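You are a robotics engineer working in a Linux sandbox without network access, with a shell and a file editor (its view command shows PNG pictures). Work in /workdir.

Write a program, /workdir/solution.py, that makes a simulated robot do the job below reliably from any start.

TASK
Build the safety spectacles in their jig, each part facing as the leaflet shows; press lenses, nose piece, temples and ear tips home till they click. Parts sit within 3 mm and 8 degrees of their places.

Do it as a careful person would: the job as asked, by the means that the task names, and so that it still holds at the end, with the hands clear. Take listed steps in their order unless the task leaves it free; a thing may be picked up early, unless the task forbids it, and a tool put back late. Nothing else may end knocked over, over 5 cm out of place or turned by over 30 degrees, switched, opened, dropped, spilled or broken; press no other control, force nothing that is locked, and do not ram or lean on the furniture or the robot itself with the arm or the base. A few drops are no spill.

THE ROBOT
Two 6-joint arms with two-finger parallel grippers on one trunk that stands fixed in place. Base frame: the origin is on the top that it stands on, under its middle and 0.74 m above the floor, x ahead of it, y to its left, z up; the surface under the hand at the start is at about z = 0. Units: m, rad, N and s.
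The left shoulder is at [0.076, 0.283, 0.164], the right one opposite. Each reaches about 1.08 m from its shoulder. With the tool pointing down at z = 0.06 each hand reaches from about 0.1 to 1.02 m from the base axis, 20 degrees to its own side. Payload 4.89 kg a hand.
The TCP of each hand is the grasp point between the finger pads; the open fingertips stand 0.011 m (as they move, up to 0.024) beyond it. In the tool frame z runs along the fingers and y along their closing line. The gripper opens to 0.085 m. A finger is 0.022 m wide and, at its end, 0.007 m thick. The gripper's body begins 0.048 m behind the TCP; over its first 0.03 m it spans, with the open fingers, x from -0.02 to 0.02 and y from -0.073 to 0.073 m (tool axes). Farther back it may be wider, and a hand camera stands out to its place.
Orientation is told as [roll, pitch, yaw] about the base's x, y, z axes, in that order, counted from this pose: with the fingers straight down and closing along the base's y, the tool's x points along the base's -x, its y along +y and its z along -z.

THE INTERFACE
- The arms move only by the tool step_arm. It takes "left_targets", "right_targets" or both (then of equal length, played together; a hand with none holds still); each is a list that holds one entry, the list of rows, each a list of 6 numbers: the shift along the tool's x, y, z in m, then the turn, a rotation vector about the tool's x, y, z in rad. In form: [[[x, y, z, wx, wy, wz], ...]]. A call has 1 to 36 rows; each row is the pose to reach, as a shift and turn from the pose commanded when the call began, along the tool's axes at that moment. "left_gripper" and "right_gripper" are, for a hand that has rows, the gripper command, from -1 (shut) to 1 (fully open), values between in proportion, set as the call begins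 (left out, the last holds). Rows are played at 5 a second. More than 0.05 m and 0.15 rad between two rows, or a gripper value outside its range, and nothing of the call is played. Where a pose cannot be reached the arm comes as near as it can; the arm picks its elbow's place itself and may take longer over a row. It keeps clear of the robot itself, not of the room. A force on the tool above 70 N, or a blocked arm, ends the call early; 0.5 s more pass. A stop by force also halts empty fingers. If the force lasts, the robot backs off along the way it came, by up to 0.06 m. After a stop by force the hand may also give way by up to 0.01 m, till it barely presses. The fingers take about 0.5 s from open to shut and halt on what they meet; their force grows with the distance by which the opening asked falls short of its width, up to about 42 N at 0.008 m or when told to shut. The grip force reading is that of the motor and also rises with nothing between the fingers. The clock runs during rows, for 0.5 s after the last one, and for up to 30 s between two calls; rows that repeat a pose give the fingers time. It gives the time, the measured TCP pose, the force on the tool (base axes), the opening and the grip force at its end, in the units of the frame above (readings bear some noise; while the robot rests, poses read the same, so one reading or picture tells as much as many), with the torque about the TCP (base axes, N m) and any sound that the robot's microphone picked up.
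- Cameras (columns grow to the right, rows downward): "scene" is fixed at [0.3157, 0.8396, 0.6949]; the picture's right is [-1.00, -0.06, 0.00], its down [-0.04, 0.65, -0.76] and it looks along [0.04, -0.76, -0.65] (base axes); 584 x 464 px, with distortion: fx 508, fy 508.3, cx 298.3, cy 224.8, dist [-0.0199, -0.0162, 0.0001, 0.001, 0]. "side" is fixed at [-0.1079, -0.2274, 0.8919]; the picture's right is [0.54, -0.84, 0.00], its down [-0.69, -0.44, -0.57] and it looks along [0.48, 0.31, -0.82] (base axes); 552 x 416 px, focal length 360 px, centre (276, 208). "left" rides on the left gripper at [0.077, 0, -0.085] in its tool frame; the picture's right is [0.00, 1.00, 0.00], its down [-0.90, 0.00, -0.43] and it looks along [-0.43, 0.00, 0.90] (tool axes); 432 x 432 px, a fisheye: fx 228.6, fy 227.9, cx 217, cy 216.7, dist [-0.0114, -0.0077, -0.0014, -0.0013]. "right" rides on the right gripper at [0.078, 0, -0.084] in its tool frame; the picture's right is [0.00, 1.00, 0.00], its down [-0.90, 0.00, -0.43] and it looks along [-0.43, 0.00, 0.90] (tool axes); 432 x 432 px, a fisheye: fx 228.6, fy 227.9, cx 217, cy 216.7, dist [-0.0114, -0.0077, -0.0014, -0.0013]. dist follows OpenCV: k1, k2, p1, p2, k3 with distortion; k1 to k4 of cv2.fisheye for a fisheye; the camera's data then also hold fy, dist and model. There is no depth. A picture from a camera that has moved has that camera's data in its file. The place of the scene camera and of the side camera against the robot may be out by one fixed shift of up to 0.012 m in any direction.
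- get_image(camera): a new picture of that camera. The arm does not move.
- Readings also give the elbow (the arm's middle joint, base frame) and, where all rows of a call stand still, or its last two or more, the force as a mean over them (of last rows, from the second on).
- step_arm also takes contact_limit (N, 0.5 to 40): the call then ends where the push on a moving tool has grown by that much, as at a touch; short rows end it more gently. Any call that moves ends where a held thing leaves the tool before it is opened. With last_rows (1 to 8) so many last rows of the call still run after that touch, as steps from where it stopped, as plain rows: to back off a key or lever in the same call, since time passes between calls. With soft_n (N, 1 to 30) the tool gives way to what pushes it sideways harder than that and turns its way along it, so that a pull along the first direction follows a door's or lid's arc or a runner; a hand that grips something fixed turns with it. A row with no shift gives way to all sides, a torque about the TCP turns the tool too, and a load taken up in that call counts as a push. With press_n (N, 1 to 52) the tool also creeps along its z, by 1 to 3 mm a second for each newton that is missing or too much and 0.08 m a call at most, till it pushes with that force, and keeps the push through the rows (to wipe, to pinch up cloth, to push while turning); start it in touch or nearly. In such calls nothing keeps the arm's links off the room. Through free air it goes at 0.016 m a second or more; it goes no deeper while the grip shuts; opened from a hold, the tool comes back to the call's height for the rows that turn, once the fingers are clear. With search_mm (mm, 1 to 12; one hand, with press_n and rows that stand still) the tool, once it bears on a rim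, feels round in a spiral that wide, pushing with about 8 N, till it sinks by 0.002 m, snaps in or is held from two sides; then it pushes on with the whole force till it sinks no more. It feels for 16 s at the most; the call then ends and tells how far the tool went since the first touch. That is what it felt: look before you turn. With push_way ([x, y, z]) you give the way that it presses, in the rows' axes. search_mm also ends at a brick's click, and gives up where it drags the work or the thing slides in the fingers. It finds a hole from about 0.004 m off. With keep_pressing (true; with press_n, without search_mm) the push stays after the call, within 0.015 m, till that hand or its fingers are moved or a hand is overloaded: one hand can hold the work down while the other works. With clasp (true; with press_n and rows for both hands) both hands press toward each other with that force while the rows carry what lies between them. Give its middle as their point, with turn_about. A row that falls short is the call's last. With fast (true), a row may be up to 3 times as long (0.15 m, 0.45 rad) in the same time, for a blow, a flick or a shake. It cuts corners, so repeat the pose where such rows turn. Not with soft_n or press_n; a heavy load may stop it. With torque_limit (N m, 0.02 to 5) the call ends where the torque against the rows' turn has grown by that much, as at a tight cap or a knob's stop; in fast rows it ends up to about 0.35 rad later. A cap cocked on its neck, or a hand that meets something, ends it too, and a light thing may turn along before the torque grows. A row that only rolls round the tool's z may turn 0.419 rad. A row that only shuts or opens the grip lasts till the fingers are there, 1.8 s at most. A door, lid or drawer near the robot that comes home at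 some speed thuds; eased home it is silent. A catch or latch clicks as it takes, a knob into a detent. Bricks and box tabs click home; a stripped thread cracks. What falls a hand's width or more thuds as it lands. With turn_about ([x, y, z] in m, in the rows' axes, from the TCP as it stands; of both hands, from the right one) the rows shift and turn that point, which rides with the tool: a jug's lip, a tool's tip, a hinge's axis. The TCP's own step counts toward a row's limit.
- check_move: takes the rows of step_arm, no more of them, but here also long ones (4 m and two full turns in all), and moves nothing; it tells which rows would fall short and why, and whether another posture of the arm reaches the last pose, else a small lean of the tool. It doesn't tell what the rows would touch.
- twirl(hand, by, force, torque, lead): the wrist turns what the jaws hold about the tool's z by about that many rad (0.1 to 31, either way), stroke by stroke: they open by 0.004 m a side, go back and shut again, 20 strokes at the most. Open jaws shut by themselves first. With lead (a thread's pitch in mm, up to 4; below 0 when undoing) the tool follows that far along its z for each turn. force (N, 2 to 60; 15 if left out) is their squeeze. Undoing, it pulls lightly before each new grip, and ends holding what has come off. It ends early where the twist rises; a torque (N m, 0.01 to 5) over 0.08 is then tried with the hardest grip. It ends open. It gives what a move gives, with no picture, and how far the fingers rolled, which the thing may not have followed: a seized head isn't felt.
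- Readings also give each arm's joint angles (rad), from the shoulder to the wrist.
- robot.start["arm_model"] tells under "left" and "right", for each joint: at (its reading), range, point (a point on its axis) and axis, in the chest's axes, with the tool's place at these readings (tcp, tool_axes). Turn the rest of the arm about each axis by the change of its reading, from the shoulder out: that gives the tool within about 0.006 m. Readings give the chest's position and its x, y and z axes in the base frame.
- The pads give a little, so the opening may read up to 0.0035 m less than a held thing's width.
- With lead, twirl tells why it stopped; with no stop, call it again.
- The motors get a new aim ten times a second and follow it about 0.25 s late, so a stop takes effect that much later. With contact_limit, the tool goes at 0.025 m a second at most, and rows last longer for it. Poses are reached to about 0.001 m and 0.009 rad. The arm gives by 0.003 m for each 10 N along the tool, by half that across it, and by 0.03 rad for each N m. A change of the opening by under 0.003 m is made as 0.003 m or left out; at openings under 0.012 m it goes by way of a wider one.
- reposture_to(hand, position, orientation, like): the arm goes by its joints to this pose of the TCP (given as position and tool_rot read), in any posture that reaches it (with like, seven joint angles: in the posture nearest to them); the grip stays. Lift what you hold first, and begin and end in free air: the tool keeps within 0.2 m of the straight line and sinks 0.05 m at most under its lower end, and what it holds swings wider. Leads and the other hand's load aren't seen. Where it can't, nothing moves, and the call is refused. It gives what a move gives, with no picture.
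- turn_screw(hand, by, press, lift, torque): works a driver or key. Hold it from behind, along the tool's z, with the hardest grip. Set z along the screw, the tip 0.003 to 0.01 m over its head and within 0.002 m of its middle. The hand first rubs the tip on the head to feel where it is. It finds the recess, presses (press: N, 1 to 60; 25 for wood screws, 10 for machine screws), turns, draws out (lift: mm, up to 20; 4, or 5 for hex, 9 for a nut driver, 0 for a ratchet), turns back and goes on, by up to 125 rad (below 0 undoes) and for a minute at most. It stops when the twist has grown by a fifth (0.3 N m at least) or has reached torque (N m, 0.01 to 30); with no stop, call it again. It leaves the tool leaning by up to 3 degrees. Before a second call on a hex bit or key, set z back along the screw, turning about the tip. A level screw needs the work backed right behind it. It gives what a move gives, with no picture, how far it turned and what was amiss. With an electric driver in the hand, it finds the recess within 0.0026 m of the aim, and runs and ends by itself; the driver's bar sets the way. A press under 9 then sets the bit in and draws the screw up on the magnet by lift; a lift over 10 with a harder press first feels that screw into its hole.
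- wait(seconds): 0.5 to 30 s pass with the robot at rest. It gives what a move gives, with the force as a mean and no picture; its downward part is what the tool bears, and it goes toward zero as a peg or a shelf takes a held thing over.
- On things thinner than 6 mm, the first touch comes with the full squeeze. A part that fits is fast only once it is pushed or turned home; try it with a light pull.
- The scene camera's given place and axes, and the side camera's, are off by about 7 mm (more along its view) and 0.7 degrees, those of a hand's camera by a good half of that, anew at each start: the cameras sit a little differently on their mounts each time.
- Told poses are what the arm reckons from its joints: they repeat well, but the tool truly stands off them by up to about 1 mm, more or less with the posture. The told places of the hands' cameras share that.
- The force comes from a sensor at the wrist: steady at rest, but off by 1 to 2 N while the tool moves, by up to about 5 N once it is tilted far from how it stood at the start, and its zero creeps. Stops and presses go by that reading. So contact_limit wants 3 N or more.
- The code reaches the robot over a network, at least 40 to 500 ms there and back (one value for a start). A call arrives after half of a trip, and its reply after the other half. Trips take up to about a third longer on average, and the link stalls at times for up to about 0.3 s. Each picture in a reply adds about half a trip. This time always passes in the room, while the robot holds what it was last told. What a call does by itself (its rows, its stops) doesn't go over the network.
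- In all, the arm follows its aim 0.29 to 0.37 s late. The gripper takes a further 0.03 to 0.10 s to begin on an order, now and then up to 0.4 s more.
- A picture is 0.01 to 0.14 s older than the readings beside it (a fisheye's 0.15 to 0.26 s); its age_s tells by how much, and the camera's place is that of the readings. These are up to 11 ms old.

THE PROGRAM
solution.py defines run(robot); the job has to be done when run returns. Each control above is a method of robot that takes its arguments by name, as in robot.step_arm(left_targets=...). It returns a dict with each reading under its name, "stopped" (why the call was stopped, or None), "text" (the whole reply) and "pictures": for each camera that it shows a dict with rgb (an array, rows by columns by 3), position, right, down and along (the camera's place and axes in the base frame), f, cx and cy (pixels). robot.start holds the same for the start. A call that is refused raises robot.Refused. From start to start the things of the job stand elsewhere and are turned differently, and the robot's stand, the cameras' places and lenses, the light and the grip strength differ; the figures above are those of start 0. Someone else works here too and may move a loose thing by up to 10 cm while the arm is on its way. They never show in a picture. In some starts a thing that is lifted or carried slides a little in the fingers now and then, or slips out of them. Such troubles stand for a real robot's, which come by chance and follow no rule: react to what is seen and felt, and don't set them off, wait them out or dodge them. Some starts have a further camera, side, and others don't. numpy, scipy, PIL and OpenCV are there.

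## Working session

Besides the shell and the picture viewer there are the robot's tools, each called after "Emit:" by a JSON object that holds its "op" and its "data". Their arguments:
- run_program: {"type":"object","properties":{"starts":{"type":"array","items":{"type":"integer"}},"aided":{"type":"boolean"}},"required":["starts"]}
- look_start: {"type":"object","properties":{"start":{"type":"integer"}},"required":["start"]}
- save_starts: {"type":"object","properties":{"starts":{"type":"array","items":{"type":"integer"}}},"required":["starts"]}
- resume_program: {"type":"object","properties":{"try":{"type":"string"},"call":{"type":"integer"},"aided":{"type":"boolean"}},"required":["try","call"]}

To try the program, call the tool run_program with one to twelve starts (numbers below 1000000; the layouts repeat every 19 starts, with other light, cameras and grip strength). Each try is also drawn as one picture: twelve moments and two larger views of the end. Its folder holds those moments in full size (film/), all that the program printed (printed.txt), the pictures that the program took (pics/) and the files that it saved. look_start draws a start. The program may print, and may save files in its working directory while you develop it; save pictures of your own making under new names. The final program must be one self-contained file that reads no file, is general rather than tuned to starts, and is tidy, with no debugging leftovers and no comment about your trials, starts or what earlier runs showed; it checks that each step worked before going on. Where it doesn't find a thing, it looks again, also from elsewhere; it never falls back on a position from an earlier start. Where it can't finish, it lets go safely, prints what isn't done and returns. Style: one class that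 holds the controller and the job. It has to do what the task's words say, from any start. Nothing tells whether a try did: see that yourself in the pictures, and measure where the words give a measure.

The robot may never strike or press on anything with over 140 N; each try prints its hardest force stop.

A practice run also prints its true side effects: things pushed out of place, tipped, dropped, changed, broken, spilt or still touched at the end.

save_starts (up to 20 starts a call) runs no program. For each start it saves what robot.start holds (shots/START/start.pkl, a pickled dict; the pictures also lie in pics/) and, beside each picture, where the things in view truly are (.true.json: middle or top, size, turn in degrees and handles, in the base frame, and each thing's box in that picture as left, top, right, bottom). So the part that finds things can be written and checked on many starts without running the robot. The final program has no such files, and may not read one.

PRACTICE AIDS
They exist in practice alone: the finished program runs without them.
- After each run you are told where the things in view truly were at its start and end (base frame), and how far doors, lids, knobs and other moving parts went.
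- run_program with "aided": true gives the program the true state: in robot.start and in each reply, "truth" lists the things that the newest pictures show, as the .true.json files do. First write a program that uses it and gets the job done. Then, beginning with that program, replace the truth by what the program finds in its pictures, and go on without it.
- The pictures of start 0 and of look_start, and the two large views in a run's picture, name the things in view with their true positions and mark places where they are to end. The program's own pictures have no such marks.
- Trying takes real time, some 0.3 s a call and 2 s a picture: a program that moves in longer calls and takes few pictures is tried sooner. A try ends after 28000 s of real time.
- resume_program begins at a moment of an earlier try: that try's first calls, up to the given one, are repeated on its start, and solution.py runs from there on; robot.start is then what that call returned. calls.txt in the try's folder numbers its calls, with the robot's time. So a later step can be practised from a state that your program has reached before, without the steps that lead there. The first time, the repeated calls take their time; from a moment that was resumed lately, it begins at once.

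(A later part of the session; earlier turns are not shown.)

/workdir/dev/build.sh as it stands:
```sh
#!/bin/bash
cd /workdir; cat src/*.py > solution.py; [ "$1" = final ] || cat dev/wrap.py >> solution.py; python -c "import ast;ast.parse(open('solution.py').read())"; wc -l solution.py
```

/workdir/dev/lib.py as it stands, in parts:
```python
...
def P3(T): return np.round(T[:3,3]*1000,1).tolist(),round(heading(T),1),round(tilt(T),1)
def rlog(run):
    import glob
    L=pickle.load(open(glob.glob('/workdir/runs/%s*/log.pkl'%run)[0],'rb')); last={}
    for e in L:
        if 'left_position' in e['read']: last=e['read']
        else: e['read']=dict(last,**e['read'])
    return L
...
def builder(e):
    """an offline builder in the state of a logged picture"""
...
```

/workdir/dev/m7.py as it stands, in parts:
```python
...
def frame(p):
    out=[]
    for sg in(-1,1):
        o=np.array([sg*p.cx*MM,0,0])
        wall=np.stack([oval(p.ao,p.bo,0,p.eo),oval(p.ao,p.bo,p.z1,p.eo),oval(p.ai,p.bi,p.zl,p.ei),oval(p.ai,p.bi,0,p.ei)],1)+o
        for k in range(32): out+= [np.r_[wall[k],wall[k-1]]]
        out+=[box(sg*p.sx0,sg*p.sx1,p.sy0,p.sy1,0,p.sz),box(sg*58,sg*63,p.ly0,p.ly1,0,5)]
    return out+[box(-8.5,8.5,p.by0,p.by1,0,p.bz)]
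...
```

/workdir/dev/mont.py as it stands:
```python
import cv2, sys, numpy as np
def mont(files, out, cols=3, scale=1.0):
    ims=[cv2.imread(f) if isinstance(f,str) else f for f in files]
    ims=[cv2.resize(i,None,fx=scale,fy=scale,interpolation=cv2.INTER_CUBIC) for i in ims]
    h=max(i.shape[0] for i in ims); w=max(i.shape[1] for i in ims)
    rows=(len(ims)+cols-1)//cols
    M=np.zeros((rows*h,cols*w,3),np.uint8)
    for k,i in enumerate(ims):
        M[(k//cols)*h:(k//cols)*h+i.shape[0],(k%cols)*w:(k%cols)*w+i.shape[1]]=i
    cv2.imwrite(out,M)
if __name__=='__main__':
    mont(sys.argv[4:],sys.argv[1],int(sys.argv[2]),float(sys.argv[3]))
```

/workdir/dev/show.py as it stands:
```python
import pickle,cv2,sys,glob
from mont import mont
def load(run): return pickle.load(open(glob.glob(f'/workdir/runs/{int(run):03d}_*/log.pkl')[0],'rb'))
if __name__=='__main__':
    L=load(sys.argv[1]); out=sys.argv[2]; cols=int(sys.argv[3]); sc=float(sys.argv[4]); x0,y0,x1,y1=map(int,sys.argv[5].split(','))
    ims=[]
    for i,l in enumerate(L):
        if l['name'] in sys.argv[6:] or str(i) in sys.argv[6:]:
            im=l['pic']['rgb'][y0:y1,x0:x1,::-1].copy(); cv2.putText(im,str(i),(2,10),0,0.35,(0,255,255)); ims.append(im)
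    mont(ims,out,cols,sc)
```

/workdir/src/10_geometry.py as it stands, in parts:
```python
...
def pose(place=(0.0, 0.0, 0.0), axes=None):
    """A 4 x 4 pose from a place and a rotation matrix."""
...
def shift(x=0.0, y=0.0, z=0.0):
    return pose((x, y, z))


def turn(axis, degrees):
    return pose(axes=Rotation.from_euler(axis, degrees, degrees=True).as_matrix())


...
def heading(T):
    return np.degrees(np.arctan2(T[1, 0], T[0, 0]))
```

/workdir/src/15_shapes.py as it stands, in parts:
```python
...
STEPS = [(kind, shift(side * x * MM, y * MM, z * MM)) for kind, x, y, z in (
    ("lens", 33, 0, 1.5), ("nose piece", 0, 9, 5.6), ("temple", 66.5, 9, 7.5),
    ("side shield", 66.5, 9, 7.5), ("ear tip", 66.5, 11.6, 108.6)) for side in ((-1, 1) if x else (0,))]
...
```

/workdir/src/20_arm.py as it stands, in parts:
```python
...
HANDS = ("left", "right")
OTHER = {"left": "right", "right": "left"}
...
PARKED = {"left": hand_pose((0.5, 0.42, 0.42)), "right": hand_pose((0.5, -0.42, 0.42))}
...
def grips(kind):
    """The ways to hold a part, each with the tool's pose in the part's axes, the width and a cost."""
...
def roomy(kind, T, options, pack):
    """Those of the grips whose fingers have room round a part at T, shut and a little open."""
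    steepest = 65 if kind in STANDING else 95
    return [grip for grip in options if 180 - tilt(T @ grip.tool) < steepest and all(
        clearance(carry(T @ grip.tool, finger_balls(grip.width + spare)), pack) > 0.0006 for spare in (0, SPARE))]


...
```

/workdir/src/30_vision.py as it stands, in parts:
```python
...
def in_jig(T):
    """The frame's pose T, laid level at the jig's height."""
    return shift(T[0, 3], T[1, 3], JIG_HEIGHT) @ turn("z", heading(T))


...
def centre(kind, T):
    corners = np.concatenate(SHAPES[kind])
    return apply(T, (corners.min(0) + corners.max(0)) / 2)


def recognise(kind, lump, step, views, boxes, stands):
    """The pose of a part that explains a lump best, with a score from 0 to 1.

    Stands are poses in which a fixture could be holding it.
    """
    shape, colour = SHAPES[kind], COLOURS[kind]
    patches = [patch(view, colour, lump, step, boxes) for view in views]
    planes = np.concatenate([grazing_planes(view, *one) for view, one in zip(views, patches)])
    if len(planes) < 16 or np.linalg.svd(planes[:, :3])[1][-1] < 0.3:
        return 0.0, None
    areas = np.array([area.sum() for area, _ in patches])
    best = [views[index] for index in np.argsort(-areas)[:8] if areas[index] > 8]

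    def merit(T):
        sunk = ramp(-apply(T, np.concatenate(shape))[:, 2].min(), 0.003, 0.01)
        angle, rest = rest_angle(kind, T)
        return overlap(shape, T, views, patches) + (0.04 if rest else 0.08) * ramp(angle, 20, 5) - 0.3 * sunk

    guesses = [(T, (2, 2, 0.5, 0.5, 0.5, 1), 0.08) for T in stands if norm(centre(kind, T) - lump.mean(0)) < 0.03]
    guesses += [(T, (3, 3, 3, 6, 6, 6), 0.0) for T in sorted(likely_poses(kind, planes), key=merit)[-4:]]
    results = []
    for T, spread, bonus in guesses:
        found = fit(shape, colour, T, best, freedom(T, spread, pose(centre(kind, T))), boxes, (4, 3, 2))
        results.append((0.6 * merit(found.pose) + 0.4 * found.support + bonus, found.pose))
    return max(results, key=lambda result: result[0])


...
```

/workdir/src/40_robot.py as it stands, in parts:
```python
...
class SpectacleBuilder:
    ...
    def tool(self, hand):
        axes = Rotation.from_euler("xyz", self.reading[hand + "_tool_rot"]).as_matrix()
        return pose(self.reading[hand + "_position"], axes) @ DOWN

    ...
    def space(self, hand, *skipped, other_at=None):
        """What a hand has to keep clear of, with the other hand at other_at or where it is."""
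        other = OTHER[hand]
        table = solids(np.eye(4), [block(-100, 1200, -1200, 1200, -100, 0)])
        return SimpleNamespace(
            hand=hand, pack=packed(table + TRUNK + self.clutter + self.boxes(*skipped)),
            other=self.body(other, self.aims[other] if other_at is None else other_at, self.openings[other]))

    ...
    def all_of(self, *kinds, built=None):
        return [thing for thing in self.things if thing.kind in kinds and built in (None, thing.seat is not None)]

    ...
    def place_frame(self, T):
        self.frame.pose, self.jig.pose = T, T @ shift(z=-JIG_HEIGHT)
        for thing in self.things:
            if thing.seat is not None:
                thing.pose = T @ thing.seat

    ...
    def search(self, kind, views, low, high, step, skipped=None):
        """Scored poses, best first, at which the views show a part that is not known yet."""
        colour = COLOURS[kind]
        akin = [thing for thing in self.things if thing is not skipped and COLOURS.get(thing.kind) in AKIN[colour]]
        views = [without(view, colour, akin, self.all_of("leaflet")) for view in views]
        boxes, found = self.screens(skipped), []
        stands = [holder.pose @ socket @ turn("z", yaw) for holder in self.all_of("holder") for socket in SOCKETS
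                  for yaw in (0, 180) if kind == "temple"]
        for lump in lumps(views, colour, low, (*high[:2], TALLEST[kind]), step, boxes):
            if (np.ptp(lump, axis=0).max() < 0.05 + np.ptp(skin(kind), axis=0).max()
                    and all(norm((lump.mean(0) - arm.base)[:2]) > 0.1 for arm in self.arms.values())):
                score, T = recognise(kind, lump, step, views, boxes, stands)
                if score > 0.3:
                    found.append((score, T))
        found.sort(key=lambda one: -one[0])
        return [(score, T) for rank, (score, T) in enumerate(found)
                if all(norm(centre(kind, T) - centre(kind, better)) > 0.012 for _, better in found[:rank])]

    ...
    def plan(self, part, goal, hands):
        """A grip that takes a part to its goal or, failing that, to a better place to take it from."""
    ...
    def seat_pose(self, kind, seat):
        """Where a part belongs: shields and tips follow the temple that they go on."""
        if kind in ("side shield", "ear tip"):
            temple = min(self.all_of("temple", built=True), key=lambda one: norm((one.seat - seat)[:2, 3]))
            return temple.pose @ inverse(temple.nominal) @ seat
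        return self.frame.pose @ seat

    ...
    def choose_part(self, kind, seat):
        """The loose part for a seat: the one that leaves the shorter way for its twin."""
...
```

```bash
cd /workdir/dev; cat > p2.py <<'E'
from lib import *
L=rlog('019_start3'); P=[x for x in L if 'pic' in x]; b=builder(P[16]); b.place_frame(in_jig(b.frame.pose))
kind,seat=STEPS[0]
part=b.choose_part(kind,seat); goal=b.seat_pose(kind,seat)
for T in (part.pose, pose([.2242,.2464,.0211])@turn('z',104.4)@turn('x',4.2), pose([.2242,.2464,.0211])@turn('z',104.4)@turn('y',4.2),pose([.2242,.2464,.0211])@turn('z',104.4)):
    part.pose=T
    sp=[b.space(h,part,other_at=PARKED[OTHER[h]]) for h in HANDS]; pack=sp[0].pack; g=shift(z=.001)@goal
    bl=roomy(kind,g,[x for x in grips(kind) if x.builds],pack); tk=roomy(kind,part.pose,bl,pack)
    print(P3(T),len(grips(kind)),len(bl),len(tk),[(x.group,np.round(x.tool[:3,3]*1000,1).tolist()) for x in tk])
    p=b.plan(part,goal,HANDS); print(p.hand,p.building,p.cost,heading(p.end))
E
python p2.py
```

```text
([224.2, 246.4, 21.1], np.float64(-75.6), np.float64(4.2)) 1008 7 7 [((0, 0), [0.0, 0.1, 27.2]), ((0, 0), [3.0, 0.1, 27.2]), ((0, 0), [-3.0, 0.1, 27.2]), ((0, 0), [5.5, 0.1, 27.2]), ((0, 0), [-5.5, 0.1, 27.2]), ((0, 0), [8.0, 0.1, 27.2]), ((0, 0), [-8.0, 0.0, 27.2])]
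left False -0.9688217869613067 -90.03480058261319
([224.2, 246.4, 21.1], np.float64(104.4), np.float64(4.2)) 1008 7 7 [((0, 0), [0.0, 0.1, 27.2]), ((0, 0), [3.0, 0.1, 27.2]), ((0, 0), [-3.0, 0.1, 27.2]), ((0, 0), [5.5, 0.1, 27.2]), ((0, 0), [-5.5, 0.1, 27.2]), ((0, 0), [8.0, 0.1, 27.2]), ((0, 0), [-8.0, 0.0, 27.2])]
left True -0.8722746614915754 89.96519941738681
([224.2, 246.4, 21.1], np.float64(104.4), np.float64(4.2)) 1008 7 7 [((0, 0), [0.0, 0.1, 27.2]), ((0, 0), [3.0, 0.1, 27.2]), ((0, 0), [-3.0, 0.1, 27.2]), ((0, 0), [5.5, 0.1, 27.2]), ((0, 0), [-5.5, 0.1, 27.2]), ((0, 0), [8.0, 0.1, 27.2]), ((0, 0), [-8.0, 0.0, 27.2])]
left False -1.0291496614915752 89.96519941738681
([224.2, 246.4, 21.1], np.float64(104.4), np.float64(0.0)) 1008 7 7 [((0, 0), [0.0, 0.1, 27.2]), ((0, 0), [3.0, 0.1, 27.2]), ((0, 0), [-3.0, 0.1, 27.2]), ((0, 0), [5.5, 0.1, 27.2]), ((0, 0), [-5.5, 0.1, 27.2]), ((0, 0), [8.0, 0.1, 27.2]), ((0, 0), [-8.0, 0.0, 27.2])]
left True -0.8839613326859854 89.96519941738681
```

```bash
cd /workdir; python - <<'E'
import re
s=open('src/30_vision.py').read()
s=s.replace('''    Stands are poses in which a fixture could be holding it.
''','''    Stands are poses in which a fixture could be holding it, each with a bonus to its score.
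''')
s=s.replace('''    guesses = [(T, (2, 2, 0.5, 0.5, 0.5, 1), 0.08) for T in stands if norm(centre(kind, T) - lump.mean(0)) < 0.03]
''','''    guesses = [(T, (2, 2, 0.5, 0.5, 0.5, 1), bonus) for T, bonus in stands
               if norm(centre(kind, T) - lump.mean(0)) < 0.03]
''')
open('src/30_vision.py','w').write(s)
s=open('src/40_robot.py').read()
s=s.replace('''        stands = [holder.pose @ socket @ turn("z", yaw) for holder in self.all_of("holder") for socket in SOCKETS
                  for yaw in (0, 180) if kind == "temple"]
''','''        stands = [(holder.pose @ socket @ turn("z", yaw), bonus) for holder in self.all_of("holder")
                  for socket in SOCKETS for yaw, bonus in ((0, 0.1), (180, 0.05)) if kind == "temple"]
''')
open('src/40_robot.py','w').write(s)
E
dev/build.sh; python - <<'E'
import json,glob
for s in range(20):
    T={}
    for f in glob.glob('/workdir/shots/%d/pics/*.true.json'%s):
        d=json.load(open(f)); d=d if isinstance(d,list) else d.get('things',d)
        for t in d: T[(t['name'],tuple(t.get('centre',t.get('middle',()))))]=t
    print(s,[(k[0][:9],t.get('yaw')) for k,t in sorted(T.items()) if 'temple' in k[0] or 'tip' in k[0] or 'rest' in k[0]])
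E
```

```text
1671 solution.py
0 [('ear tip', -111.0), ('ear tip', -111.0), ('safety fr', -111.0), ('safety fr', -111.0), ('temple ho', -111.0)]
1 [('ear tip', -88.0), ('ear tip', -88.0), ('lens rest', -98.0), ('safety fr', -88.0), ('safety fr', -88.0), ('temple ho', -88.0)]
2 [('ear tip', -87.0), ('ear tip', -87.0), ('lens rest', -94.0), ('safety fr', -87.0), ('safety fr', -87.0), ('temple ho', -87.0)]
3 [('ear tip', -88.0), ('ear tip', -88.0), ('safety fr', -88.0), ('safety fr', -88.0), ('temple ho', -88.0)]
4 [('ear tip', -67.0), ('ear tip', -67.0), ('lens rest', -94.0), ('safety fr', -67.0), ('safety fr', -67.0)]
5 [('ear tip', -59.0), ('ear tip', -59.0), ('safety fr', -59.0), ('safety fr', -59.0)]
6 [('ear tip', -57.0), ('ear tip', -57.0), ('safety fr', -57.0), ('safety fr', -57.0), ('temple ho', -57.0)]
7 [('ear tip', -104.0), ('ear tip', -104.0), ('safety fr', -104.0), ('safety fr', -104.0), ('temple ho', -104.0)]
8 [('ear tip', -90.0), ('ear tip', -90.0), ('lens rest', -82.0), ('safety fr', -90.0), ('safety fr', -90.0)]
9 [('ear tip', -52.0), ('ear tip', -52.0), ('lens rest', -86.0), ('safety fr', -52.0), ('safety fr', -52.0)]
10 [('ear tip', -91.0), ('ear tip', -91.0), ('lens rest', -91.0), ('safety fr', -91.0), ('safety fr', -91.0), ('temple ho', -91.0)]
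11 [('ear tip', -90.0), ('ear tip', -90.0), ('safety fr', -90.0), ('safety fr', -90.0)]
12 [('ear tip', -96.0), ('ear tip', -96.0), ('safety fr', -96.0), ('safety fr', -96.0)]
13 [('ear tip', -124.0), ('ear tip', -124.0), ('lens rest', -95.0), ('safety fr', -124.0), ('safety fr', -124.0), ('temple ho', -124.0)]
14 [('ear tip', -106.0), ('ear tip', -106.0), ('safety fr', -106.0), ('safety fr', -106.0)]
15 [('ear tip', -116.0), ('ear tip', -116.0), ('lens rest', -67.0), ('safety fr', -116.0), ('safety fr', -116.0)]
16 [('ear tip', -78.0), ('ear tip', -78.0), ('lens rest', -75.0), ('safety fr', -78.0), ('safety fr', -78.0)]
17 [('ear tip', -104.0), ('ear tip', -104.0), ('safety fr', -104.0), ('safety fr', -104.0)]
18 [('ear tip', -81.0), ('ear tip', -81.0), ('lens rest', -101.0), ('safety fr', -81.0), ('safety fr', -81.0), ('temple ho', -81.0)]
19 [('ear tip', -111.0), ('ear tip', -111.0), ('safety fr', -111.0), ('safety fr', -111.0), ('temple ho', -111.0)]
```

Emit:
{"op": "run_program", "data": {"starts": [0,1,2,3], "aided": true}}

```text
start 0: the program ran to its end; ended at 3470 s after 1465 calls; force stops 0; side effects: none; picture: runs/020_start0/film.png
truly, at the start (base frame, m): side shield middle [0.184, -0.105, 0.017], turned 89.0 degrees; side shield middle [0.18, 0.041, 0.017], turned -112.0 degrees; nose piece middle [0.222, 0.096, 0.006], turned 90.0 degrees; safety lens middle [0.348, 0.402, 0.025], turned -109.0 degrees; safety frame temple middle [0.315, -0.035, 0.066], turned -111.0 degrees; ear tip middle [0.267, -0.145, 0.034], turned -111.0 degrees; safety lens middle [0.319, 0.317, 0.025], turned -109.0 degrees; safety frame temple middle [0.383, -0.061, 0.066], turned -111.0 degrees; ear tip middle [0.335, -0.171, 0.034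], turned -111.0 degrees; leaflet middle [0.555, 0.065, 0.133], turned -92.0 degrees; sealed screw box middle [0.67, 0.674, 0.105], turned -86.0 degrees; temple holder middle [0.325, -0.103, 0.015], turned -111.0 degrees; sealed poly bag box middle [0.68, -0.37, 0.035], turned -93.0 degrees
truly, at the end (base frame, m): side shield middle [0.184, -0.105, 0.017], turned 89.0 degrees; side shield middle [0.18, 0.221, 0.017], turned -179.0 degrees; nose piece middle [0.301, 0.15, 0.035], turned -90.0 degrees; safety lens middle [0.3, 0.117, 0.031], turned -90.0 degrees; safety frame temple middle [0.31, 0.083, 0.088], turned -89.0 degrees; ear tip middle [0.267, -0.146, 0.034], turned -110.0 degrees; safety lens middle [0.3, 0.183, 0.031], turned -90.0 degrees; safety frame temple middle [0.308, 0.216, 0.088], turned -90.0 degrees; ear tip middle [0.335, -0.171, 0.034], turned -110.0 degrees; sealed poly bag box middle [0.68, -0.37, 0.035], turned -93.0 degrees; sealed screw box middle [0.67, 0.674, 0.105], turned -86.0 degrees
side shield: the side shield is not where it was seen
side shield: no grip takes the side shield to its seat
side shield: no grip takes the side shield to its seat
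side shield: no clear way for the right hand
side shield: no clear way for the right hand
side shield: no clear way for the right hand
side shield: no clear way for the right hand
side shield: no clear way for the right hand
side shield: no clear way for the right hand
side shield: no clear way for the right hand
side shield: no clear way for the right hand
side shield: no clear way for the right hand
side shield: no clear way for the right hand
side shield: no clear way for the right hand
not done: side shield, side shield, ear tip, ear tip
END built 5 calls 1465 sim 3470 real 3863 cpu 956

start 1: the program ran to its end; ended at 2109 s after 938 calls; force stops 1, the hardest at 70 N; side effects: none; picture: runs/020_start1/film.png
truly, at the start (base frame, m): side shield middle [0.187, -0.292, 0.017], turned 57.0 degrees; side shield middle [0.398, -0.237, 0.029], turned 99.0 degrees; nose piece middle [0.196, 0.229, 0.006], turned 166.0 degrees; safety lens middle [0.425, 0.196, 0.025], turned -98.0 degrees; safety frame temple middle [0.368, -0.196, 0.066], turned -88.0 degrees; ear tip middle [0.367, -0.316, 0.034], turned -88.0 degrees; safety lens middle [0.412, 0.107, 0.025], turned -98.0 degrees; safety frame temple middle [0.44, -0.193, 0.066], turned -88.0 degrees; ear tip middle [0.439, -0.313, 0.034], turned -88.0 degrees; leaflet middle [0.633, -0.019, 0.133], turned -89.0 degrees; sealed poly bag box middle [0.68, -0.57, 0.035], turned -93.0 degrees; lens rest middle [0.389, 0.156, 0.011], turned -98.0 degrees; temple holder middle [0.404, -0.255, 0.015], turned -88.0 degrees; safety frame front middle [0.3, -0.05, 0.03], turned -90.0 degrees
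truly, at the end (base frame, m): side shield middle [0.187, -0.292, 0.017], turned 57.0 degrees; side shield middle [0.398, -0.236, 0.029], turned 99.0 degrees; nose piece middle [0.301, -0.05, 0.035], turned -91.0 degrees; safety lens middle [0.3, -0.017, 0.031], turned -90.0 degrees; safety frame temple middle [0.308, -0.116, 0.088], turned -91.0 degrees; ear tip middle [0.367, -0.316, 0.034], turned -88.0 degrees; safety lens middle [0.3, -0.083, 0.031], turned -91.0 degrees; safety frame temple middle [0.31, 0.017, 0.088], turned -90.0 degrees; ear tip middle [0.439, -0.313, 0.034], turned -88.0 degrees; temple holder middle [0.404, -0.254, 0.015], turned -88.0 degrees; safety frame front middle [0.3, -0.05, 0.03], turned -91.0 degrees
truly, parts that move: safety frame bench lamp switch turns from 0 (shut) to 20 (open) degrees: 20 at the start, 20 to 20 on the way, 20 at the end
lens: the lens did not click
nose piece: no clear way for the right hand
side shield: no clear way for the left hand
side shield: no clear way for the left hand
side shield: no clear way for the left hand
side shield: no clear way for the left hand
side shield: no clear way for the left hand
side shield: no clear way for the left hand
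side shield: no clear way for the left hand
side shield: no clear way for the left hand
side shield: the left hand cannot get there
side shield: the left hand cannot get there
side shield: the left hand cannot get there
side shield: the left hand cannot get there
); spy.b.build()
                                 ~~~~~~~~~~~^^
  File "solution.py", line 1593, in build
    self.clear_away()
    ~~~~~~~~~~~~~~~^^
  File "solution.py", line 1575, in clear_away
    self.feel(hand, shift(z=0.1) @ self.aims[hand], 0.005, 10)
    ~~~~~~~~~^^^^^^^^^^^^^^^^^^^^^^^^^^^^^^^^^^^^^^^^^^^^^^^^^
  File "solution.py", line 952, in feel
    return not self.play(hand, straight(self.aims[hand], T, stride) + [T], contact_limit=force)
               ~~~~~~~~~^^^^^^^^^^^^^^^^^^^^^^^^^^^^^^^^^^^^^^^^^^^^^^^^^^^^^^^^^^^^^^^^^^^^^^^
  File "solution.py", line 926, in play
    raise RuntimeError(f"the {hand} hand cannot get there")
RuntimeError: the left hand cannot get there

END built 5 calls 938 sim 2108 real 2489 cpu 492

start 2: the program ran to its end; ended at 4126 s after 1942 calls; force stops 0; side effects: none; picture: runs/020_start2/film.png
truly, at the start (base frame, m): side shield middle [0.146, -0.092, 0.017], turned 86.0 degrees; side shield middle [0.173, -0.237, 0.017], turned 172.0 degrees; nose piece middle [0.409, 0.082, 0.006], turned -84.0 degrees; safety lens middle [0.341, 0.319, 0.025], turned -94.0 degrees; safety frame temple middle [0.243, -0.132, 0.066], turned -87.0 degrees; ear tip middle [0.242, -0.253, 0.034], turned -87.0 degrees; safety lens middle [0.335, 0.23, 0.025], turned -94.0 degrees; safety frame temple middle [0.315, -0.129, 0.066], turned -87.0 degrees; ear tip middle [0.314, -0.249, 0.034], turned -87.0 degrees; leaflet middle [0.563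, 0.019, 0.133], turned -87.0 degrees; sealed poly bag box middle [0.63, -0.47, 0.035], turned -93.0 degrees; temple holder middle [0.279, -0.191, 0.015], turned -87.0 degrees; lens rest middle [0.308, 0.276, 0.011], turned -94.0 degrees
truly, at the end (base frame, m): side shield middle [0.146, -0.092, 0.017], turned 86.0 degrees; side shield middle [0.173, -0.237, 0.017], turned 172.0 degrees; nose piece middle [0.251, 0.05, 0.035], turned -90.0 degrees; safety lens middle [0.25, 0.083, 0.031], turned -90.0 degrees; safety frame temple middle [0.259, -0.017, 0.088], turned -90.0 degrees; ear tip middle [0.242, -0.256, 0.034], turned -87.0 degrees; safety lens middle [0.25, 0.017, 0.031], turned -90.0 degrees; safety frame temple middle [0.258, 0.116, 0.088], turned -90.0 degrees; ear tip middle [0.314, -0.253, 0.034], turned -87.0 degrees; sealed screw box middle [0.62, 0.574, 0.105], turned -86.0 degrees; sealed poly bag box middle [0.63, -0.47, 0.035], turned -93.0 degrees; sealed screw box middle [0.62, 0.58, 0.035], turned -93.0 degrees
lens: no clear way for the right hand
lens: no clear way for the left hand
lens: no grip takes the lens to its seat
side shield: no grip takes the side shield to its seat
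side shield: no grip takes the side shield to its seat
side shield: no grip takes the side shield to its seat
side shield: no grip takes the side shield to its seat
side shield: no grip takes the side shield to its seat
side shield: no grip takes the side shield to its seat
side shield: no grip takes the side shield to its seat
side shield: no grip takes the side shield to its seat
side shield: no grip takes the side shield to its seat
side shield: no grip takes the side shield to its seat
side shield: no grip takes the side shield to its seat
not done: side shield, side shield, ear tip, ear tip
END built 5 calls 1942 sim 4126 real 4429 cpu 1042 slid294

start 3: the program ran to its end; ended at 1392 s after 674 calls; force stops 0; side effects: none; picture: runs/020_start3/film.png
truly, at the start (base frame, m): side shield middle [0.228, -0.349, 0.017], turned -124.0 degrees; side shield middle [0.396, -0.042, 0.017], turned -8.0 degrees; nose piece middle [0.196, 0.031, 0.006], turned 82.0 degrees; safety lens middle [0.224, 0.247, 0.025], turned -74.0 degrees; safety frame temple middle [0.346, -0.159, 0.066], turned -88.0 degrees; ear tip middle [0.345, -0.28, 0.034], turned -88.0 degrees; safety lens middle [0.249, 0.161, 0.025], turned -74.0 degrees; safety frame temple middle [0.418, -0.157, 0.066], turned -88.0 degrees; ear tip middle [0.416, -0.277, 0.034], turned -88.0 degrees; leaflet middle [0.619, 0.064, 0.133], turned -93.0 degrees; sealed poly bag box middle [0.68, -0.52, 0.035], turned -93.0 degrees; temple holder middle [0.382, -0.218, 0.015], turned -88.0 degrees; safety frame front middle [0.3, 0.0, 0.03], turned -90.0 degrees
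truly, at the end (base frame, m): side shield middle [0.22, -0.14, 0.017], turned -90.0 degrees; side shield middle [0.396, -0.042, 0.017], turned -8.0 degrees; nose piece middle [0.301, 0.001, 0.035], turned -91.0 degrees; safety lens middle [0.3, 0.033, 0.031], turned -90.0 degrees; safety frame temple middle [0.308, -0.066, 0.088], turned -90.0 degrees; ear tip middle [0.345, -0.28, 0.034], turned -88.0 degrees; safety lens middle [0.3, -0.033, 0.031], turned -90.0 degrees; safety frame temple middle [0.309, 0.067, 0.088], turned -90.0 degrees; ear tip middle [0.417, -0.278, 0.034], turned -88.0 degrees; safety frame front middle [0.3, 0.0, 0.03], turned -90.0 degrees; temple holder middle [0.381, -0.219, 0.015], turned -88.0 degrees; lens rest middle [0.208, 0.196, 0.011], turned -74.0 degrees; sealed poly bag box middle [0.68, -0.52, 0.035], turned -93.0 degrees
lens: the lens does not go in
lens: the lens does not go in
temple: the right hand was held up on its way
side shield: no clear way for the left hand
side shield: no clear way for the left hand
side shield: the left hand cannot get there
side shield: the left hand cannot get there
side shield: the left hand cannot get there
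side shield: the left hand cannot get there
side shield: the left hand cannot get there
side shield: the left hand cannot get there
side shield: the left hand cannot get there
side shield: the left hand cannot get there
side shield: the left hand cannot get there
); spy.b.build()
                                 ~~~~~~~~~~~^^
  File "solution.py", line 1593, in build
    self.clear_away()
    ~~~~~~~~~~~~~~~^^
  File "solution.py", line 1575, in clear_away
    self.feel(hand, shift(z=0.1) @ self.aims[hand], 0.005, 10)
    ~~~~~~~~~^^^^^^^^^^^^^^^^^^^^^^^^^^^^^^^^^^^^^^^^^^^^^^^^^
  File "solution.py", line 952, in feel
    return not self.play(hand, straight(self.aims[hand], T, stride) + [T], contact_limit=force)
               ~~~~~~~~~^^^^^^^^^^^^^^^^^^^^^^^^^^^^^^^^^^^^^^^^^^^^^^^^^^^^^^^^^^^^^^^^^^^^^^^
  File "solution.py", line 926, in play
    raise RuntimeError(f"the {hand} hand cannot get there")
RuntimeError: the left hand cannot get there

END built 5 calls 674 sim 1391 real 1761 cpu 220 slid428 slid433
```

```bash
cd /workdir/runs; cut -c1-230 020_start0/notes.txt | head -120
```

```text
  31 calib sup 0.86 n 858 moved [0.4, 0.8, 0.0, 0.0, 0.0, 0.7]  
  31 calib sup 0.79 n 369 moved [8.3, 10.5, 0.0, 0.0, 0.0, -0.2]  
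31 stock lens 0.89 [-0.4, 0.1, 0.2] y3 t5 | lens 0.89 [-0.1, -0.5, 0.1] y1 t5 | ear  0.82 [-0.5, -1.4, -0.8] y-4 t3 | ear  0.81 [-0.1, -2.1, -0.7] y1 t3 | nose 0.58 [0.8, 0.1, 3.4] y68 t77 | temp 0.71 [-0.9, -0.6, 0.5] y0 t0 | tem
  44 calib sup 0.83 n 3039 moved [1.2, -1.0, 0.0, 0.0, 0.0, 1.5]  
  61 calib sup 0.83 n 3473 moved [-0.8, 0.2, 0.0, 0.0, 0.0, 0.5]  
61 stock lens 0.84 [0.4, -0.8, -0.4] y-178 t1 | lens 0.79 [-0.4, -0.3, -0.4] y2 t2 | ear  0.84 [0.2, -1.2, 0.0] y0 t1 | ear  0.80 [-0.2, -0.6, 0.3] y-3 t1 | nose 0.87 [0.7, -0.9, 0.5] y0 t1 | temp 0.74 [-0.0, -0.5, 0.5] y1 t0 | te
 74 plan lens left lean 0/0 w 33.7 open 48 cost -0.9 score 0.98  err [0.3, -1.0, -0.4] y-180 t0 
  77 there sup 0.98 n 100 moved [0.2, 0.6, -0.4, -29.7, 9.1, -2.2] err [0.6, -0.2, -0.8] y-180 t2 
  81 grip width 33.9 height -0.4 
  85 frame sup 0.89 n 419 moved [0.1, -0.1, 0.4, -0.1, -0.0, 0.1]  
  85 held sup 0.63 n 117 moved [-0.5, 1.0, -0.2, -2.6, 0.1, 0.0] err [0.4, 0.5, -0.8] y180 t1 
  88 touch height 2.3 
  96 press push 32.3 sunk -1.6 snap
 112 plan lens left lean 1/0 w 33.7 open 48 cost -0.9 score 1.00  err [0.2, -0.7, -0.4] y1 t1 
  115 there sup 0.95 n 100 moved [-0.6, -0.8, -0.3, 33.7, -11.0, -0.0] err [-0.4, -1.6, -0.8] y1 t3 
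  119 grip width 33.9 height 0.7 
  123 frame sup 0.78 n 305 moved [-0.0, -0.2, -0.1, 0.2, 0.0, 6.3]  
  123 held sup 0.64 n 118 moved [-0.2, -0.5, -0.6, 3.5, 0.2, 0.1] err [-0.2, -1.5, -0.3] y0 t0 
  126 touch height 0.6 
  133 press push 22.9 sunk -1.4 snap
 149 plan nose piece left lean 15/0 w 12.4 open 26 cost -1.1 score 0.95  err [0.4, -0.9, 0.3] y1 t0 
  154 there sup 0.88 n 89 moved [-0.3, -0.1, 0.1, 2.6, -5.2, -5.3] err [0.1, -1.1, 0.5] y0 t0 
  158 grip width 14.4 height -0.3 
  163 frame sup 0.58 n 285 moved [0.5, 0.0, -1.1, -0.1, 0.2, -0.4]  
  163 held sup 0.84 n 89 moved [-0.2, -1.2, -0.3, -0.8, 0.1, 0.6] err [-0.4, -0.4, 0.0] y0 t-3 
  166 touch height 5.8 
  170 frame sup 0.58 n 293 moved [0.1, -0.4, 0.0, -0.1, -0.0, -0.4]  
  170 held sup 0.81 n 94 moved [-0.0, 0.2, -0.1, -0.8, 0.5, -0.1] err [0.1, -0.7, 0.4] y1 t-2 
  177 frame sup 0.57 n 163 moved [1.6, 1.0, 1.4, 0.1, 0.1, -6.8]  
  177 frame sup 0.57 n 172 moved [0.9, 0.7, 1.4, 0.1, -0.1, -2.1]  
  180 watched sup 0.85 n 147 moved [0.7, 0.3, -1.1, -0.9, -10.0, -0.2] err [0.7, -0.7, -0.7] y1 t-1 
  183 touch height 2.0 
  186 press push 27.5 sunk -2.2 snap
 203 plan temple left lean 0/0 w 3.9 open 18 cost -1.4 score 0.83  err [-0.5, -0.5, -0.2] y1 t0 
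  207 there sup 0.98 n 78 moved [-0.1, -0.0, -0.0, -0.4, -1.8, 14.6] err [-0.6, -0.5, -0.2] y2 t0 
  211 grip width 4.0 height 0.3 
  215 frame sup 0.39 n 220 moved [-1.3, 0.6, 0.6, 0.1, -0.1, -2.4]  
  215 held sup 0.74 n 93 moved [0.1, -0.7, -0.1, 1.3, -1.1, 0.5] err [-0.1, -0.7, -1.0] y0 t0 
  218 touch height 4.9 
  222 frame sup 0.38 n 187 moved [0.1, 0.1, -0.1, -0.0, 0.0, 2.1]  
  222 held sup 0.79 n 93 moved [0.0, -0.0, -0.1, 1.4, -0.9, 0.4] err [0.1, -0.7, -0.9] y0 t0 
  231 frame sup 0.75 n 157 moved [1.2, -0.4, 0.4, -0.2, -0.0, -2.5]  
  231 frame sup 0.62 n 150 moved [-0.9, 0.0, 0.4, 0.1, -0.1, 2.5]  
  234 watched sup 0.82 n 260 moved [-0.2, -0.0, 1.1, 1.8, -12.8, 0.9] err [-0.8, -0.7, 0.3] y0 t1 
  237 touch height 2.1 
  238 press push 13.1 sunk -1.1 snap
  249 frame sup 0.68 n 700 moved [0.4, -0.1, 0.6, -1.7, -0.3, 5.5]  
  249 temple sup 0.80 n 285 moved [-0.1, -0.0, -0.1, -0.3, 0.9, 0.1] err [-0.1, -1.2, 0.2] y1 t0 
 262 plan temple left lean 0/0 w 3.9 open 18 cost -1.4 score 0.84  err [0.2, -0.8, -0.3] y3 t0 
  266 there sup 0.66 n 84 moved [-0.3, -0.5, -0.0, -3.5, -1.9, 9.0] err [-0.2, -1.1, -0.4] y3 t0 
  270 grip width 4.0 height 0.2 
  274 frame sup 0.57 n 300 moved [-0.4, -0.2, -0.3, 1.6, -1.4, 1.6]  
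  274 held sup 0.69 n 94 moved [0.1, -0.5, -0.1, 1.4, -0.7, 0.5] err [0.0, -1.1, -0.9] y0 t-1 
  277 touch height 0.7 
  278 press push 13.5 sunk -1.1 snap
  289 frame sup 0.73 n 847 moved [0.5, -0.1, 0.1, -0.4, 2.5, -2.6]  
  289 temple sup 0.80 n 284 moved [0.0, -0.1, -0.1, 0.1, -0.2, 0.0] err [-0.3, -0.7, 0.1] y0 t0 
   ? 294 left hand would fall short: row 12, 13 (row 12: the arm would meet the robot's body; short by 0.003 m and 0.157 rad; no clear posture reaches the last pose from here; it 
  309 trouble #### the side shield is not where it was seen 
341 stock ear  0.87 [0.0, -0.6, -0.5] y-3 t1 | ear  0.86 [-0.4, -0.8, -0.8] y0 t1 | side 0.77 [-0.2, -1.5, -2.8] y0 t1 | side 0.76 [0.1, -0.6, -1.3] y1 t1 clutter 28
 437 plan side shield left lean 0/0 w 9.1 open 23 cost -1.3 score 0.88 VIA TABLE err [0.3, -0.9, -0.0] y0 t0 
  441 there sup 0.82 n 73 moved [-0.2, -0.0, -0.0, -7.7, 3.0, -10.3] err [0.2, -0.7, -0.0] y-1 t0 
  445 grip width 9.1 height 0.4 
  468 trouble #### no grip takes the side shield to its seat 
501 stock ear  0.84 [0.4, -0.1, -0.4] y-12 t5 | ear  0.81 [0.1, -0.7, -2.6] y1 t2 | side 0.80 [0.4, -0.9, -1.8] y1 t2 | side 0.75 [-0.6, -0.9, -0.6] y-2 t1 clutter 29
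 594 plan side shield left lean 0/0 w 9.1 open 23 cost -1.3 score 0.74 VIA TABLE err [-0.5, -1.6, -0.2] y0 t0 
  597 there sup 0.68 n 73 moved [0.2, -0.0, 0.0, -0.5, -4.5, -4.0] err [-0.3, -1.6, -0.2] y0 t0 
  601 grip width 9.1 height -0.2 
  623 trouble #### no grip takes the side shield to its seat 
657 stock ear  0.86 [-0.2, -0.5, -0.3] y-1 t1 | ear  0.85 [0.2, -0.3, -0.5] y-2 t1 | side 0.83 [0.7, -0.7, -1.5] y1 t3 | side 0.79 [-0.4, -0.9, -1.5] y-1 t2 clutter 25
 679 plan side shield left lean 14/15 w 9.1 open 23 cost -1.0 score 0.80 VIA TABLE err [0.2, -1.2, -0.1] y0 t1 
  683 there sup 0.70 n 68 moved [-0.4, 0.2, 0.0, 3.9, 1.2, -7.5] err [-0.3, -1.0, -0.1] y-1 t1 
  687 grip width 9.1 height 0.5 
 727 plan side shield left lean 15/15 w 9.1 open 23 cost -1.1 score 0.85 VIA TABLE err [0.1, -1.0, -0.3] y0 t1 
  731 there sup 0.70 n 67 moved [-0.3, 0.0, 0.0, -12.1, 11.0, 4.7] err [-0.0, -0.8, -0.3] y0 t0 
  735 grip width 9.1 height 0.3 
  770 trouble #### no clear way for the right hand 
806 stock ear  0.86 [0.1, -0.6, -0.7] y-5 t2 | ear  0.86 [-0.3, -0.7, -1.0] y-2 t1 | side 0.82 [-0.6, -1.0, -0.7] y-1 t1 | side 0.78 [-0.1, -1.5, -2.9] y0 t1 clutter 28
  839 trouble #### no clear way for the right hand 
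875 stock ear  0.84 [0.3, -0.8, -0.6] y0 t1 | ear  0.83 [0.3, -0.9, -2.3] y-1 t1 | side 0.82 [0.7, -0.7, -1.7] y2 t2 | side 0.74 [-0.8, -0.9, -1.2] y1 t4 clutter 28
  908 trouble #### no clear way for the right hand 
944 stock ear  0.85 [0.1, -0.4, -0.4] y-2 t1 | ear  0.85 [-0.3, -0.6, -0.4] y-2 t1 | side 0.83 [0.4, -0.8, -1.4] y0 t2 | side 0.72 [-0.7, -0.5, -0.9] y2 t5 clutter 25
  977 trouble #### no clear way for the right hand 
1013 stock ear  0.86 [0.0, -0.8, -0.5] y1 t1 | ear  0.85 [-0.5, -0.9, -0.7] y4 t2 | side 0.80 [-0.7, -1.2, -1.3] y0 t2 | side 0.79 [0.2, -1.5, -2.8] y0 t1 clutter 28
  1046 trouble #### no clear way for the right hand 
1082 stock ear  0.85 [0.1, -0.6, -0.5] y1 t1 | ear  0.82 [0.0, -1.1, -2.7] y5 t3 | side 0.81 [0.6, -0.8, -2.0] y1 t1 | side 0.73 [-0.8, -1.1, -0.8] y2 t1 clutter 29
  1115 trouble #### no clear way for the right hand 
1151 stock ear  0.87 [-0.3, -0.6, -0.4] y-1 t1 | ear  0.86 [0.2, -0.4, -0.8] y-2 t1 | side 0.83 [0.2, -0.7, -1.4] y1 t2 | side 0.75 [-0.6, -1.2, -0.4] y1 t5 clutter 25
  1184 trouble #### no clear way for the right hand 
1220 stock ear  0.86 [0.3, -0.9, -0.7] y-1 t1 | ear  0.85 [-0.4, -0.6, -0.3] y-5 t2 | side 0.79 [-0.8, -1.5, -0.5] y0 t1 | side 0.79 [0.3, -1.7, -2.9] y0 t1 clutter 29
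  1253 trouble #### no clear way for the right hand 
1289 stock ear  0.85 [0.4, -0.8, -0.7] y2 t1 | ear  0.82 [0.1, -0.9, -2.1] y2 t1 | side 0.82 [0.6, -0.8, -1.6] y1 t2 | side 0.73 [-0.4, -1.0, -0.8] y0 t2 clutter 29
  1322 trouble #### no clear way for the right hand 
1358 stock ear  0.86 [-0.3, -0.6, -0.8] y-3 t1 | ear  0.85 [0.1, -0.3, -0.9] y-4 t1 | side 0.84 [0.6, -0.8, -1.8] y1 t3 | side 0.72 [-0.7, -1.0, -0.2] y0 t4 clutter 25
  1391 trouble #### no clear way for the right hand 
1427 stock ear  0.87 [0.2, -0.5, -0.7] y-5 t1 | ear  0.86 [-0.4, -0.6, -0.7] y-2 t0 | side 0.82 [-0.3, -1.3, -0.7] y-1 t0 | side 0.77 [0.2, -1.5, -3.1] y0 t1 clutter 28
  1460 trouble #### no clear way for the right hand 
```

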